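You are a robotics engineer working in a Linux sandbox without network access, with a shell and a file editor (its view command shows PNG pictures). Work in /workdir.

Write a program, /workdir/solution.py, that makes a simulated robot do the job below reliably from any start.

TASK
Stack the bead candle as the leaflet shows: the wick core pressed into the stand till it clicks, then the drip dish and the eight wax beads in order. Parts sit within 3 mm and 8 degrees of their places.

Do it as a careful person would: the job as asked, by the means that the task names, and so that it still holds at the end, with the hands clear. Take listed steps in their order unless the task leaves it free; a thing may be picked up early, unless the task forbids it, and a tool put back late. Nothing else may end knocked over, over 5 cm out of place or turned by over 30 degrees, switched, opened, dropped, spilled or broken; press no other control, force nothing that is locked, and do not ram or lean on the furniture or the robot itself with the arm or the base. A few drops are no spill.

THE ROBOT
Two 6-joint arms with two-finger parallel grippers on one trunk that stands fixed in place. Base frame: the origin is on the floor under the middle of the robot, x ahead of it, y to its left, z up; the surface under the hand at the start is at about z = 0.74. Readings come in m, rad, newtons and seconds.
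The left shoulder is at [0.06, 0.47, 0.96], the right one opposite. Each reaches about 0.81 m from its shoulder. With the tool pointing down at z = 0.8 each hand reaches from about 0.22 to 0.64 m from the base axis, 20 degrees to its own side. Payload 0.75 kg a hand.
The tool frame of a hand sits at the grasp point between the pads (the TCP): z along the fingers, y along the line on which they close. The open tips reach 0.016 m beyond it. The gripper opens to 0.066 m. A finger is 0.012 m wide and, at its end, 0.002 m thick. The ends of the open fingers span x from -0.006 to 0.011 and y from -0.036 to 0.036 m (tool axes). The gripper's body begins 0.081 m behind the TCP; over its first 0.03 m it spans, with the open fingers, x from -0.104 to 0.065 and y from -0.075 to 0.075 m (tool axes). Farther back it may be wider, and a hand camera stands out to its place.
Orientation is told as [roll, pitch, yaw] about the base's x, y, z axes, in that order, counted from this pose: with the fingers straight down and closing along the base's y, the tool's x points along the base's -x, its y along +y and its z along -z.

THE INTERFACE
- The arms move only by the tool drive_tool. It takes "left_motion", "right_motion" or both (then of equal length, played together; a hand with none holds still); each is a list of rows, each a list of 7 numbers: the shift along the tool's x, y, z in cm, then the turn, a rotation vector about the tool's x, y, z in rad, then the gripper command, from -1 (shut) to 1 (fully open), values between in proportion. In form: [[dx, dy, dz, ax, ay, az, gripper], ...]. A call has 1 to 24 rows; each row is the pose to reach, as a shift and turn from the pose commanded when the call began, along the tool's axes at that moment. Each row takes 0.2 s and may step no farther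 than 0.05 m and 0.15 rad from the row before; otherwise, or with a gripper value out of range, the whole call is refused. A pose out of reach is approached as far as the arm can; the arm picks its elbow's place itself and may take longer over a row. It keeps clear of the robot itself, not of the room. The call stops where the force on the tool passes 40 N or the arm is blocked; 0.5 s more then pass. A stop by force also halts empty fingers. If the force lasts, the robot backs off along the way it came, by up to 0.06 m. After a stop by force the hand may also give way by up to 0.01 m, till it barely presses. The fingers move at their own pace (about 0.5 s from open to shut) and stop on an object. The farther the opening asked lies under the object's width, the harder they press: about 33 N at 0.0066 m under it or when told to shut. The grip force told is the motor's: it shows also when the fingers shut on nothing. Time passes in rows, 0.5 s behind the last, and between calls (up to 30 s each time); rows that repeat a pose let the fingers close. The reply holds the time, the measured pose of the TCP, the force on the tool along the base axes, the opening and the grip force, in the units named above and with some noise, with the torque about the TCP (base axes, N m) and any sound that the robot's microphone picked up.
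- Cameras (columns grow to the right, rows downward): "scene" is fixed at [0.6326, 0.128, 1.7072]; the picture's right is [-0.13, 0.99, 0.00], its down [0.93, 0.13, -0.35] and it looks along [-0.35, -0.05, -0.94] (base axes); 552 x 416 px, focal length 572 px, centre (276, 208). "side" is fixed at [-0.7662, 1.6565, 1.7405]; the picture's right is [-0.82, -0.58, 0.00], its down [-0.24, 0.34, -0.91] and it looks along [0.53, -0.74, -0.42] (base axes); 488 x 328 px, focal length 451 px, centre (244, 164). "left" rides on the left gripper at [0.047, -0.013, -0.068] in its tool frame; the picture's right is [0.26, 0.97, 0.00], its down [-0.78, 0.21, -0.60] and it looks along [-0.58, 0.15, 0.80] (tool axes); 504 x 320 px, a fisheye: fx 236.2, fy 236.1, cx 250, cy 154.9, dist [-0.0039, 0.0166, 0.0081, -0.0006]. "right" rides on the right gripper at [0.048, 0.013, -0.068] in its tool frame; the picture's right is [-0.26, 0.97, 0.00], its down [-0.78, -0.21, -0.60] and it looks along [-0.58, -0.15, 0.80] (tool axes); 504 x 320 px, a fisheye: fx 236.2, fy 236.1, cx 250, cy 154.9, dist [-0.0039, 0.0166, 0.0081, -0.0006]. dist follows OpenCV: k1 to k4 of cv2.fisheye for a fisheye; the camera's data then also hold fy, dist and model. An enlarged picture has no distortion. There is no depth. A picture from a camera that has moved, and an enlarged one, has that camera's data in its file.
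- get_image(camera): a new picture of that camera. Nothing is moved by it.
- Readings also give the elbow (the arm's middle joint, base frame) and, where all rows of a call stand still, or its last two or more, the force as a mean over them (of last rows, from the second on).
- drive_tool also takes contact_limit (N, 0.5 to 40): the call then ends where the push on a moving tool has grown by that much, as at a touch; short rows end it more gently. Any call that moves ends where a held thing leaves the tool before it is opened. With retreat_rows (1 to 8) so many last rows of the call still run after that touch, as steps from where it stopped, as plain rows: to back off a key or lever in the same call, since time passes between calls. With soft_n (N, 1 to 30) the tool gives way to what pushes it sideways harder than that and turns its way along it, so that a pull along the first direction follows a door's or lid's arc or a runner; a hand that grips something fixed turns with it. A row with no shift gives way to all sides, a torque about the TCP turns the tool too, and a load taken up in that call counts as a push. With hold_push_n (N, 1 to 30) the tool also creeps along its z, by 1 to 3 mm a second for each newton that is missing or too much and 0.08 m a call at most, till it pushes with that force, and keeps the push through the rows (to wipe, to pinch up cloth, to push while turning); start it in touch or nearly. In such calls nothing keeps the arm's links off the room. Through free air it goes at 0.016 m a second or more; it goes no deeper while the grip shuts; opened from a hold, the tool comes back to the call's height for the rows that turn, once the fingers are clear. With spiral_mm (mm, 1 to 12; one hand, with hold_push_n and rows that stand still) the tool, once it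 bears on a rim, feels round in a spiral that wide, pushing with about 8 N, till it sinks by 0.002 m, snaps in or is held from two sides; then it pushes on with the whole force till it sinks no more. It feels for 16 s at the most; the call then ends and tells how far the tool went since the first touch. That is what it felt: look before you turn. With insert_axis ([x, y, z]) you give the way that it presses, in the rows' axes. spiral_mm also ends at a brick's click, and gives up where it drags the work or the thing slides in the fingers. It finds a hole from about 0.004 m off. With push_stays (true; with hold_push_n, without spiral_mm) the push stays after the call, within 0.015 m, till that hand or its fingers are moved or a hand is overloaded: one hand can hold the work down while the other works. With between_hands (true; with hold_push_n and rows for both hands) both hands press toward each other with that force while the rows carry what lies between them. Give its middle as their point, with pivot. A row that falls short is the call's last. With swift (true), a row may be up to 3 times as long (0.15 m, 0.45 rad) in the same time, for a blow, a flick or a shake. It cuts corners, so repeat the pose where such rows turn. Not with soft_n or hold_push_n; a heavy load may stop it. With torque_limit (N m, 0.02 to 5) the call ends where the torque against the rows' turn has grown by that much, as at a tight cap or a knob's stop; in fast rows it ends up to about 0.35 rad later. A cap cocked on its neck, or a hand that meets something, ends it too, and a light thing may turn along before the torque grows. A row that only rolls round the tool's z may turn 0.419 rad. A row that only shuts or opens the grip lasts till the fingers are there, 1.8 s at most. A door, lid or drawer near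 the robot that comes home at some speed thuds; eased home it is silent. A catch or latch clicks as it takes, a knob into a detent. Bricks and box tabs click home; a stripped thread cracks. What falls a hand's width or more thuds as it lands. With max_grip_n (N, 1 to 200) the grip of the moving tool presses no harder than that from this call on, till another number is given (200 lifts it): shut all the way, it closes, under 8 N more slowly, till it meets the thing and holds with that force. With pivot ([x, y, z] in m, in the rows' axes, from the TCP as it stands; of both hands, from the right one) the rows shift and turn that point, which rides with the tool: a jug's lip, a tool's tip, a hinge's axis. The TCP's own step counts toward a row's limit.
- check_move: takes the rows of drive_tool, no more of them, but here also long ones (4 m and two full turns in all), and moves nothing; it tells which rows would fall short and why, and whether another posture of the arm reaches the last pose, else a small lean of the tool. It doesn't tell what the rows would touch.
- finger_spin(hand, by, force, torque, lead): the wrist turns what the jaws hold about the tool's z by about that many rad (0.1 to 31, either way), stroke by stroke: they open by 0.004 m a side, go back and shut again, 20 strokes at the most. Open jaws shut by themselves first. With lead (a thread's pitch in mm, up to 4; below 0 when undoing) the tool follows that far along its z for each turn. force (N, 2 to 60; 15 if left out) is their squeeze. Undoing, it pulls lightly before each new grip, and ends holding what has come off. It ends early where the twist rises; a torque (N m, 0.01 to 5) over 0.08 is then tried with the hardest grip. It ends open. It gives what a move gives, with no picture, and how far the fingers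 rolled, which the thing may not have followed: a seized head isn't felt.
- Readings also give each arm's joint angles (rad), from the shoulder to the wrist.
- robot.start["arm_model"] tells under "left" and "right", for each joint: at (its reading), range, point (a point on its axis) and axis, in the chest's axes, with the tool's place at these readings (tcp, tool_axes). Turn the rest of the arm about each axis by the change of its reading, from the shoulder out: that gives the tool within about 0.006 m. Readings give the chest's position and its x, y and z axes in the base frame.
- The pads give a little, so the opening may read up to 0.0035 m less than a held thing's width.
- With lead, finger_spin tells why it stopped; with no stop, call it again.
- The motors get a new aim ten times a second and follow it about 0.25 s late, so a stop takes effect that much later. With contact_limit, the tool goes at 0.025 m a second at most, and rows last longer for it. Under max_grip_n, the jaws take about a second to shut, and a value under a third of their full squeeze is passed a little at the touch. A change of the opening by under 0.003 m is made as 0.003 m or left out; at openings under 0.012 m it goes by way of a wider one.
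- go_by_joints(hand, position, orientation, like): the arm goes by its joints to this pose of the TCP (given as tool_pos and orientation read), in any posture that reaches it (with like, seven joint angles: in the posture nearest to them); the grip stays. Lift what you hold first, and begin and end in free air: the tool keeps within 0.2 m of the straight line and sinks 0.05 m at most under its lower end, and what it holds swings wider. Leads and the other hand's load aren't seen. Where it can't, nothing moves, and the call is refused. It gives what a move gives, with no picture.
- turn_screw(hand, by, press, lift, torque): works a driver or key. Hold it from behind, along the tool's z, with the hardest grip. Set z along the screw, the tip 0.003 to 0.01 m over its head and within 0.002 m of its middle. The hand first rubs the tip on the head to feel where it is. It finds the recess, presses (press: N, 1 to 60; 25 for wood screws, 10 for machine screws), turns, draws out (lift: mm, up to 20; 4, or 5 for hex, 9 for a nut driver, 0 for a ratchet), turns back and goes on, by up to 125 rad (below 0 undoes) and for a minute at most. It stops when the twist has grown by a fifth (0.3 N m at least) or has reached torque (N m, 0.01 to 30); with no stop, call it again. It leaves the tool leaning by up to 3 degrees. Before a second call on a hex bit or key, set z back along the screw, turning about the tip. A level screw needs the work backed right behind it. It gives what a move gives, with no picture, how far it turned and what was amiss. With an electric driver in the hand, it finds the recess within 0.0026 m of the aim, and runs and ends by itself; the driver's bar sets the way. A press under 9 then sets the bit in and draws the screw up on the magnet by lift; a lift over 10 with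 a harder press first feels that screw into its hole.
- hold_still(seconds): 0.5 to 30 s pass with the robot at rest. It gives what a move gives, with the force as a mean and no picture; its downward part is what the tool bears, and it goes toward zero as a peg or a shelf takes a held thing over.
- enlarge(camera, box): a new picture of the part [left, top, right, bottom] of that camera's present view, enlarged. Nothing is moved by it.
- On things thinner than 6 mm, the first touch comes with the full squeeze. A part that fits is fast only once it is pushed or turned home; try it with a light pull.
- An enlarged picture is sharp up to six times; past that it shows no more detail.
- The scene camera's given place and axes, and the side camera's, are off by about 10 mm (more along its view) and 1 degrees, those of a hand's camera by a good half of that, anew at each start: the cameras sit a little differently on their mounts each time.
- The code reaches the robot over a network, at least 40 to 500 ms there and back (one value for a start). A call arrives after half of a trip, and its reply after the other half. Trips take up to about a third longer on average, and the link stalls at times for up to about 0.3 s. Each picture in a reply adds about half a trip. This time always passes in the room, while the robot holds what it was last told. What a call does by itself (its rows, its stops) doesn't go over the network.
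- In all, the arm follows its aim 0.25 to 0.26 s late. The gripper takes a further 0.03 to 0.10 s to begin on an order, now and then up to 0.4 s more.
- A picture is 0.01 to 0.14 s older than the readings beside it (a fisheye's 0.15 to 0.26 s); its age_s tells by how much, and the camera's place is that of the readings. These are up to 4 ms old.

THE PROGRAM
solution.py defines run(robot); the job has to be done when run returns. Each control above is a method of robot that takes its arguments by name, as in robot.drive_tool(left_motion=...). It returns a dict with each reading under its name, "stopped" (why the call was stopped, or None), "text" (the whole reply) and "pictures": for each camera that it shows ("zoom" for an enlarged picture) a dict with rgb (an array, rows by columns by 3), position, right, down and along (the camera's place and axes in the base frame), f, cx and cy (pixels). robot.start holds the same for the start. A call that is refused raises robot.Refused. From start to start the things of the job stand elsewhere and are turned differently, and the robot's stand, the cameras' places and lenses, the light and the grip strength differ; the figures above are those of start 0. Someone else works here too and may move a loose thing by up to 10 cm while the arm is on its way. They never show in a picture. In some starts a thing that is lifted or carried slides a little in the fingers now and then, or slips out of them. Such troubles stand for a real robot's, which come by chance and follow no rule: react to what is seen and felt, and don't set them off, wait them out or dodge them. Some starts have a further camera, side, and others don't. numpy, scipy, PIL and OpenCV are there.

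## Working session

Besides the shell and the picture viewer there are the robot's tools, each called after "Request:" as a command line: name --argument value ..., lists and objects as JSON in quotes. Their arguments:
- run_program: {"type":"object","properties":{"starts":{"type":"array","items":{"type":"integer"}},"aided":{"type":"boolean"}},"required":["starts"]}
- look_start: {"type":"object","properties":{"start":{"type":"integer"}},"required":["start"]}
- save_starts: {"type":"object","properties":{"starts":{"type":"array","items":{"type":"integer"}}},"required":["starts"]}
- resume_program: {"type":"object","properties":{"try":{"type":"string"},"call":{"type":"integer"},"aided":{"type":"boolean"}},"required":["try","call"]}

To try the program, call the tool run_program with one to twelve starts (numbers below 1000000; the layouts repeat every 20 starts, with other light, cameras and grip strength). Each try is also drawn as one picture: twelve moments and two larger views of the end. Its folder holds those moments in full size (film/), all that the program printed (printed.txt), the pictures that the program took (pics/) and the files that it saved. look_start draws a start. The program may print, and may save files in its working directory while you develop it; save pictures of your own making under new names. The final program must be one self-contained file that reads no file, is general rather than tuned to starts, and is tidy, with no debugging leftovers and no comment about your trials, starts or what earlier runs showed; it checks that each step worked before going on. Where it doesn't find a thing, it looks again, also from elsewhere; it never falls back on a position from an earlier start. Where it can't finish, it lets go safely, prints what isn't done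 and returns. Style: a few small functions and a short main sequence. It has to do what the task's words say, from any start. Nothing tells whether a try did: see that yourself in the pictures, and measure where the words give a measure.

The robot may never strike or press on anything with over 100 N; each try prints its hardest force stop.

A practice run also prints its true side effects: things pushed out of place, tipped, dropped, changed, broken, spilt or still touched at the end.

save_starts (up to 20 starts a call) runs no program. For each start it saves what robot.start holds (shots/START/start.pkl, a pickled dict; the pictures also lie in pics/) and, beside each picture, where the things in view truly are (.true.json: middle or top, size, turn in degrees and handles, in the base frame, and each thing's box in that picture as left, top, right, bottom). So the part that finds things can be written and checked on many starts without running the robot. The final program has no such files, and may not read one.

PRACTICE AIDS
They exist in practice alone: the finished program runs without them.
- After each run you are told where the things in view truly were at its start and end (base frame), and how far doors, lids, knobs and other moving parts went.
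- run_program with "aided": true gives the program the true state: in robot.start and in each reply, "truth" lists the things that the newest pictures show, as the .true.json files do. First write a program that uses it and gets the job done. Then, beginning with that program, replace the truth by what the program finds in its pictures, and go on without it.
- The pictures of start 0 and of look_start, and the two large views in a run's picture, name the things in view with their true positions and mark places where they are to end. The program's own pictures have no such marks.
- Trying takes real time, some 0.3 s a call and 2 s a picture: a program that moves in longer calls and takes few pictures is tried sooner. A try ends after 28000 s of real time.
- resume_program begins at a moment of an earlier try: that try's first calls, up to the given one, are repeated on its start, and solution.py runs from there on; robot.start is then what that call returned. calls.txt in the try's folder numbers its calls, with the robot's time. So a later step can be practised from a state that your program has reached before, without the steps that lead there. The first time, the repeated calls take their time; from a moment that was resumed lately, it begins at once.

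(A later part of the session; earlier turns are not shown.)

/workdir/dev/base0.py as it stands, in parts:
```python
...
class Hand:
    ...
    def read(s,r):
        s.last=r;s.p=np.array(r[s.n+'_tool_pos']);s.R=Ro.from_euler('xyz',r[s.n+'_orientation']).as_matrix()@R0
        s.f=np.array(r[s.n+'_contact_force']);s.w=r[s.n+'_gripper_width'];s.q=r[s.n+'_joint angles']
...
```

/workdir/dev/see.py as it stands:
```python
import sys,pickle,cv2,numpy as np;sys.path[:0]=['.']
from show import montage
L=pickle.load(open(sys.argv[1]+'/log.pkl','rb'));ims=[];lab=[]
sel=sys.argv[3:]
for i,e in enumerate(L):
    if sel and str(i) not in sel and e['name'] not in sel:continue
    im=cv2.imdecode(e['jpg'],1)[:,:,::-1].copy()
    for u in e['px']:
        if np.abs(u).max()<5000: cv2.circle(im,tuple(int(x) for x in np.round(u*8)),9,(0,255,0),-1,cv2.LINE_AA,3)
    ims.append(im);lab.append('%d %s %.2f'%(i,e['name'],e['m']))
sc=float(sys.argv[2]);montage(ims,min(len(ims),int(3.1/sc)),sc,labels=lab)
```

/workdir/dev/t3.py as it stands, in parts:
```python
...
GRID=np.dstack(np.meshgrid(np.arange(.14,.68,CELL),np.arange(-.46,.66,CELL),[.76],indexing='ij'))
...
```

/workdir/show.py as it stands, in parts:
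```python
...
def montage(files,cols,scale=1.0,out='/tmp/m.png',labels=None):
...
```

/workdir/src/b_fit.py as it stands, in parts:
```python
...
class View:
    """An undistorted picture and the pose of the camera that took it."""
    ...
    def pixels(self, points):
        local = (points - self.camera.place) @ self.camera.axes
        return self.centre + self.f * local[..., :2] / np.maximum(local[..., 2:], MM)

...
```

```bash
cd /workdir && python3 dev/see.py runs/007_start0 0.6; ls runs/007_start0 runs/007_start0/film; cat show.py; python3 - <<'E'
import pickle,json,numpy as np
st=pickle.load(open('shots/0/start.pkl','rb'))
print(st.keys())
print(json.dumps(st['arm_model'],default=lambda a:np.array(a).tolist()))
print(open('shots/0/pics/000_scene.true.json').read()[:3000])
E
```

```text
runs/007_start0:
calls.txt
film
film.png
log.pkl
pics
printed.txt
solution.py

runs/007_start0/film:
00_0s.png
01_10s.png
02_21s.png
03_32s.png
04_43s.png
05_54s.png
06_59s.png
07_70s.png
08_82s.png
09_94s.png
10_105s.png
11_113s.png
import sys,cv2,numpy as np
def montage(files,cols,scale=1.0,out='/tmp/m.png',labels=None):
    ims=[cv2.imread(f) if isinstance(f,str) else f for f in files]
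    ims=[cv2.resize(i,None,fx=scale,fy=scale,interpolation=cv2.INTER_CUBIC if scale>1 else cv2.INTER_AREA) for i in ims]
    h=max(i.shape[0] for i in ims);w=max(i.shape[1] for i in ims)
    rows=(len(ims)+cols-1)//cols
    M=np.zeros((rows*h,cols*w,3),np.uint8)
    for k,i in enumerate(ims):
        r,c=divmod(k,cols);M[r*h:r*h+i.shape[0],c*w:c*w+i.shape[1]]=i
        if labels: cv2.putText(M,str(labels[k]),(c*w+3,r*h+14),0,0.5,(0,255,0),1)
    cv2.imwrite(out,M)
if __name__=='__main__':
    montage(sys.argv[4:],int(sys.argv[2]),float(sys.argv[3]),sys.argv[1],[f[-22:] for f in sys.argv[4:]])
dict_keys(['stopped', 'text', 'clock', 'left_tool_pos', 'left_orientation', 'left_contact_force', 'left_moment', 'left_gripper_width', 'left_grip_force', 'left_joint angles', 'left_elbow', 'right_tool_pos', 'right_orientation', 'right_contact_force', 'right_moment', 'right_gripper_width', 'right_grip_force', 'right_joint angles', 'right_elbow', 'chest position', 'chest axes', 'pictures', 'arm_model'])
{"left": {"at": [0.92118, 0.3632, 0.0, 1.11492, 0.00175, 1.68162, 0.91647], "range": [[-3.05433, 3.05433], [-1.81514, 1.22173], [0.0, 0.0], [0.03491, 3.10669], [-3.05433, 3.05433], [-1.8326, 2.19911], [-3.05433, 3.05433]], "point": [[0.06, 0.47, -0.0481], [0.06, 0.47, 0.0], [0.06, 0.47, 0.0], [0.1582, 0.3408, 0.2593], [0.2786, 0.1822, 0.2778], [0.3389, 0.1029, 0.2871], [0.3376, 0.1043, 0.1823]], "axis": [[0.0, 0.0, -1.0], [0.7963, 0.6049, 0.0], [0.0, 0.0, 0.0], [0.7963, 0.6049, 0.0], [-0.6023, 0.7929, -0.0926], [0.7964, 0.6048, -0.0018], [0.0124, -0.0134, 0.9998]], "slides": [false, false, false, false, false, false, false], "tcp": [0.3364, 0.1056, 0.0873], "tool_axes": [[-0.9999, 0.004, 0.0117], [0.0042, 0.9999, 0.0133], [-0.0116, 0.0134, -0.9998]]}, "right": {"at": [0.88069, 0.13928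, 0.0, 1.38544, 0.00017, 1.63363, 0.87598], "range": [[-3.05433, 3.05433], [-1.81514, 1.22173], [0.0, 0.0], [0.03491, 3.10669], [-3.05433, 3.05433], [-1.8326, 2.19911], [-3.05433, 3.05433]], "point": [[0.06, -0.47, -0.048], [0.06, -0.47, 0.0], [0.06, -0.47, 0.0], [0.124, -0.3924, 0.2888], [0.2512, -0.2384, 0.2981], [0.3148, -0.1613, 0.3027], [0.3137, -0.1627, 0.198]], "axis": [[0.0, 0.0, 1.0], [-0.7711, 0.6367, 0.0], [0.0, 0.0, 0.0], [-0.7711, 0.6367, 0.0], [0.636, 0.7703, 0.0462], [-0.7711, 0.6367, 0.0002], [-0.0107, -0.0127, -0.9999]], "slides": [false, false, false, false, false, false, false], "tcp": [0.3128, -0.1639, 0.103], "tool_axes": [[-0.9999, -0.0037, 0.0099], [-0.0038, 0.9999, -0.0126], [-0.0099, -0.0127, -0.9999]]}}
{"time_s": 0.0, "things": [{"name": "iron candle stand", "centre": [0.401, 0.089, 0.757], "size": [0.11, 0.11, 0.034], "yaw": -95.0, "tilt": 0, "foot_top_z": [0.74, 0.774], "box": [235, 238, 299, 301]}, {"name": "drip dish", "centre": [0.356, -0.075, 0.754], "size": [0.058, 0.058, 0.011], "yaw": 70.0, "tilt": 0, "foot_top_z": [0.749, 0.76], "box": [160, 214, 195, 247]}, {"name": "fluted wax bead", "centre": [0.411, 0.268, 0.757], "size": [0.051, 0.051, 0.016], "yaw": -165.0, "tilt": 0, "foot_top_z": [0.749, 0.765], "box": [354, 272, 385, 303]}, {"name": "flat wax bead", "centre": [0.393, 0.428, 0.754], "size": [0.046, 0.046, 0.01], "yaw": -132.0, "tilt": 0, "foot_top_z": [0.749, 0.759], "box": [450, 277, 479, 305]}, {"name": "round wax bead", "centre": [0.366, -0.228, 0.76], "size": [0.038, 0.04, 0.022], "yaw": -77.0, "tilt": 0, "foot_top_z": [0.749, 0.771], "box": [78, 211, 102, 233]}, {"name": "six-sided wax bead", "centre": [0.299, 0.415, 0.756], "size": [0.045, 0.052, 0.014], "yaw": 7.0, "tilt": 0, "foot_top_z": [0.749, 0.763], "box": [443, 224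, 475, 251]}, {"name": "drum wax bead", "centre": [0.441, -0.133, 0.756], "size": [0.034, 0.034, 0.014], "yaw": 143.0, "tilt": 0, "foot_top_z": [0.749, 0.763], "box": [124, 262, 145, 282]}, {"name": "flower wax bead", "centre": [0.312, 0.228, 0.754], "size": [0.044, 0.044, 0.01], "yaw": -28.0, "tilt": 0, "foot_top_z": [0.749, 0.759], "box": [339, 218, 365, 243]}, {"name": "cone wax bead", "centre": [0.46, -0.013, 0.756], "size": [0.04, 0.04, 0.018], "yaw": 10.0, "tilt": 26, "foot_top_z": [0.738, 0.775], "box": [189, 281, 213, 306]}, {"name": "small wax bead", "centre": [0.34, 0.317, 0.755], "size": [0.028, 0.028, 0.012], "yaw": 44.0, "tilt": 0, "foot_top_z": [0.749, 0.761], "box": [393, 243, 410, 260]}, {"name": "wick core", "centre": [0.454, -0.209, 0.825], "size": [0.01, 0.01, 0.152], "yaw": 89.0, "tilt": 0, "foot_top_z": [0.749, 0.901], "box": [59, 250, 90, 275]}, {"name": "core board", "centre": [0.411, -0.132, 0.755], "size": [0.23, 0.18, 0.031], "yaw": -91.0, "tilt": 0, "foot_top_z": [0.74, 0.771], "box": [61, 199, 215, 319]}, {"name": "bead candle leaflet", "centre": [0.646, 0.089, 0.873], "size": [0.42, 0.193, 0.265], "yaw": -87.0, "tilt": 0, "foot_top_z": [0.74, 1.005], "box": [72, 345, 393, 416]}, {"name": "bead board", "centre": [0.379, 0.333, 0.744], "size": [0.23, 0.18, 0.009], "yaw": -85.0, "tilt": 0, "foot_top_z": [0.74, 0.749], "box": [341, 224, 478, 333]}]}
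```

View /tmp/m.png

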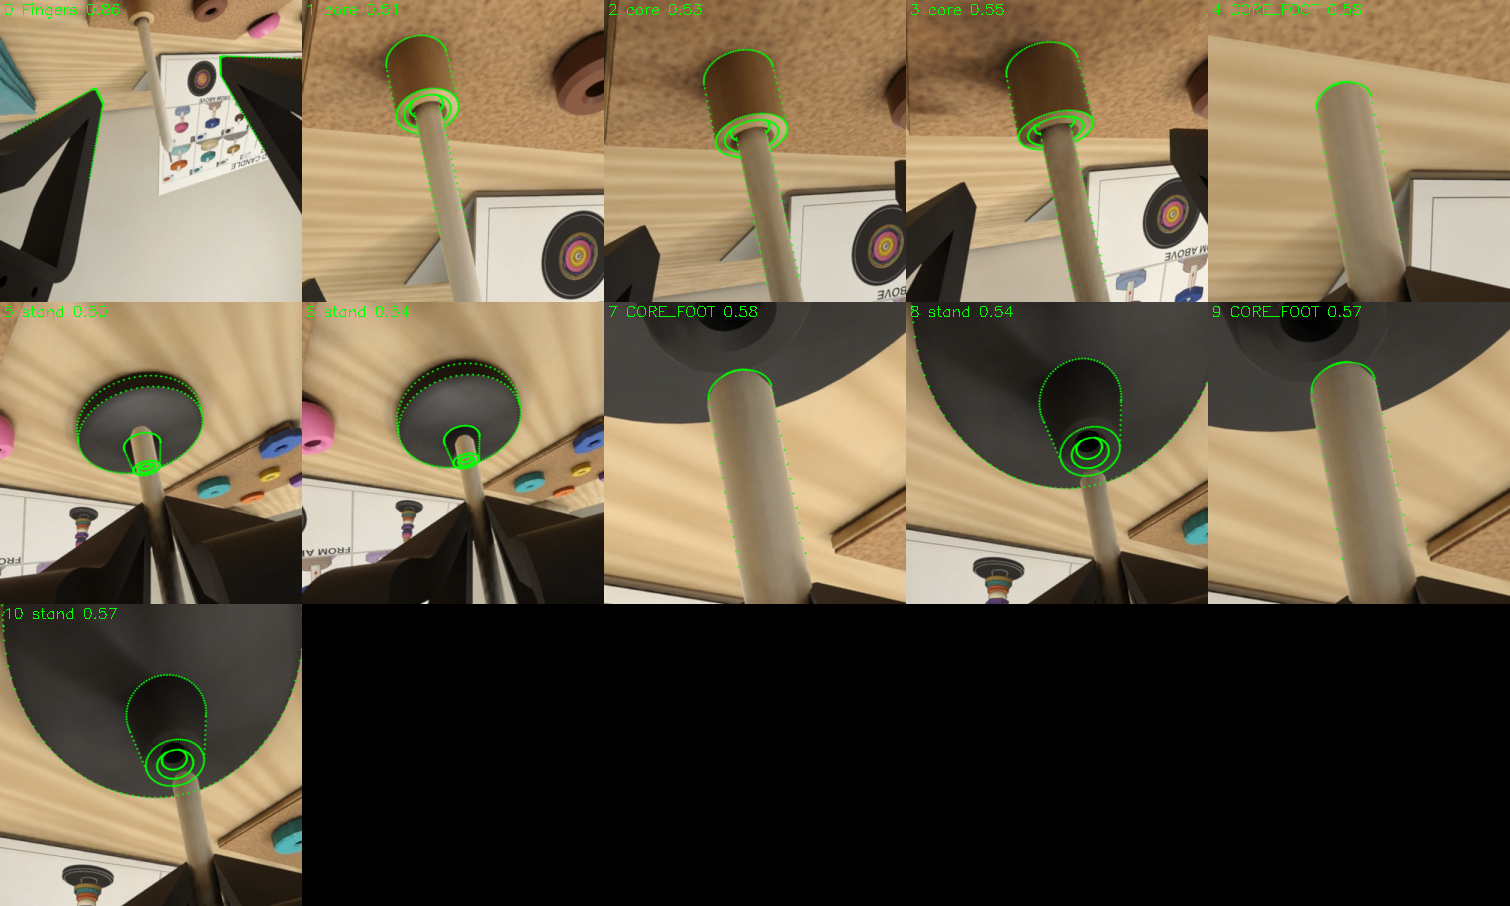

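View /workdir/start0/pics/000_scene.png

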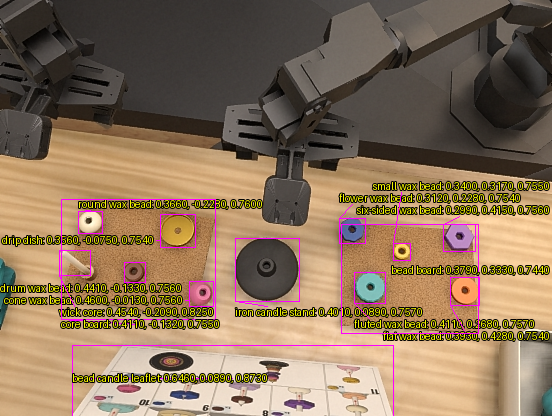

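```bash
cd /workdir && grep -h "joints allow" -r runs/*/printed.txt | head -3; tail -5 runs/007_start0/calls.txt | cut -c1-300; python3 - <<'E'
import json,numpy as np
for s in range(20):
    T={}
    for c in ('scene','left','right','side'):
        try:
            for t in json.load(open(f'shots/{s}/pics/000_{c}.true.json'))['things']: T[t['name']]=t
        except Exception: pass
    d=lambda t,y:np.hypot(t['centre'][0]-.06,t['centre'][1]-y)
    st=T.get('iron candle stand')
    print(s,'stand L %.2f R %.3f'%(d(st,.47),d(st,-.47)) if st else '', 'leaf',T.get('bead candle leaflet',{}).get('yaw'),' '.join('%s:%d(%.2f)'%(k.split()[0],t['tilt'],min(d(t,.47),d(t,-.47))) for k,t in T.items() if t['tilt']>3), '| dmin %.2f dmax %.2f'%(lambda a:(min(a),max(a)))([min(d(t,.47),d(t,-.47)) for k,t in T.items() if 'wax' in k or 'dish' in k]))
E
python3 dev/t3.py >/dev/null; cp /tmp/m.png /tmp/m1.png; python3 - <<'E'
import sys,pickle;sys.path[:0]=['dev','.']
from t3 import *
ims=[]
for s in range(20):
    st=pickle.load(open(f'shots/{s}/start.pkl','rb'));v=View(st['pictures']['scene'])
    ims.append(cv2.remap(v.rgb,np.float32(v.pixels(GRID)),None,cv2.INTER_LINEAR)[:,:,::-1])
montage(ims,4,.8,labels=list(range(20)))
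E
```

```text
left joints allow a turn about the tool's z of: [4.363, -1.571]
chest axes: [[1.0, 0.0, 0.0], [0.0, 1.0, 0.0], [0.0, 0.0, 1.0]] dict_keys(['stopped', 'text', 'clock', 'left_tool_pos', 'left_orientation', 'left_contact_force', 'left_moment', 'left_gripper_width', 'left_grip_force', 'left_joint angles', 'left_elbow', 'right_tool_pos', 'right_orientation', 'right_contact_force', 'right_moment', 'right_gripper_width', 'right_grip_force', 'right_joint angles', 'right_elbow', "left joints allow a turn about the tool's z of", 'chest position', 'chest axes', 'truth', 'pictures']) []
left joints allow a turn about the tool's z of: [1.745, -2.269]
109 109.0 s drive_tool
110 110.5 s drive_tool
111 112.3 s drive_tool
112 112.5 s get_image
113 112.7 s get_image
0 stand L 0.51 R 0.655 leaf -87.0 cone:26(0.61) | dmin 0.25 dmax 0.61
1 stand L 0.57 R 0.721 leaf -83.0 fluted:21(0.41) round:27(0.51) cone:20(0.54) | dmin 0.35 dmax 0.55
2 stand L 0.59 R 0.644 leaf -89.0 small:38(0.49) | dmin 0.34 dmax 0.55
3 stand L 0.58 R 0.700 leaf None round:29(0.38) | dmin 0.31 dmax 0.55
4 stand L 0.45 R 0.660 leaf -83.0 round:32(0.36) | dmin 0.32 dmax 0.61
5 stand L 0.46 R 0.736 leaf -94.0 flat:18(0.36) six-sided:19(0.28) | dmin 0.28 dmax 0.58
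6 stand L 0.59 R 0.669 leaf None flat:21(0.51) flower:22(0.44) | dmin 0.41 dmax 0.57
7 stand L 0.57 R 0.704 leaf -98.0 flat:23(0.38) | dmin 0.35 dmax 0.58
8 stand L 0.55 R 0.578 leaf -83.0 round:40(0.33) cone:24(0.59) | dmin 0.28 dmax 0.59
9 stand L 0.58 R 0.693 leaf None flat:18(0.56) | dmin 0.33 dmax 0.59
10 stand L 0.52 R 0.579 leaf -87.0 cone:20(0.49) | dmin 0.27 dmax 0.55
11 stand L 0.46 R 0.635 leaf -88.0 round:13(0.38) small:48(0.35) | dmin 0.25 dmax 0.49
12 stand L 0.54 R 0.552 leaf -85.0 cone:16(0.50) | dmin 0.34 dmax 0.50
13 stand L 0.57 R 0.671 leaf -80.0 fluted:18(0.51) cone:21(0.54) | dmin 0.34 dmax 0.58
14 stand L 0.47 R 0.693 leaf -94.0 drip:15(0.58) six-sided:18(0.25) flower:24(0.26) cone:19(0.53) | dmin 0.25 dmax 0.58
15 stand L 0.57 R 0.708 leaf -87.0 flat:19(0.49) flower:23(0.42) | dmin 0.33 dmax 0.59
16 stand L 0.53 R 0.672 leaf -91.0 flat:19(0.44) drum:38(0.45) | dmin 0.37 dmax 0.62
17 stand L 0.51 R 0.688 leaf -86.0 fluted:17(0.44) six-sided:23(0.24) | dmin 0.24 dmax 0.59
18 stand L 0.54 R 0.675 leaf -86.0 flat:22(0.41) round:41(0.42) drum:40(0.57) small:43(0.46) | dmin 0.36 dmax 0.62
19 stand L 0.58 R 0.620 leaf -89.0 flower:23(0.47) | dmin 0.35 dmax 0.55
```

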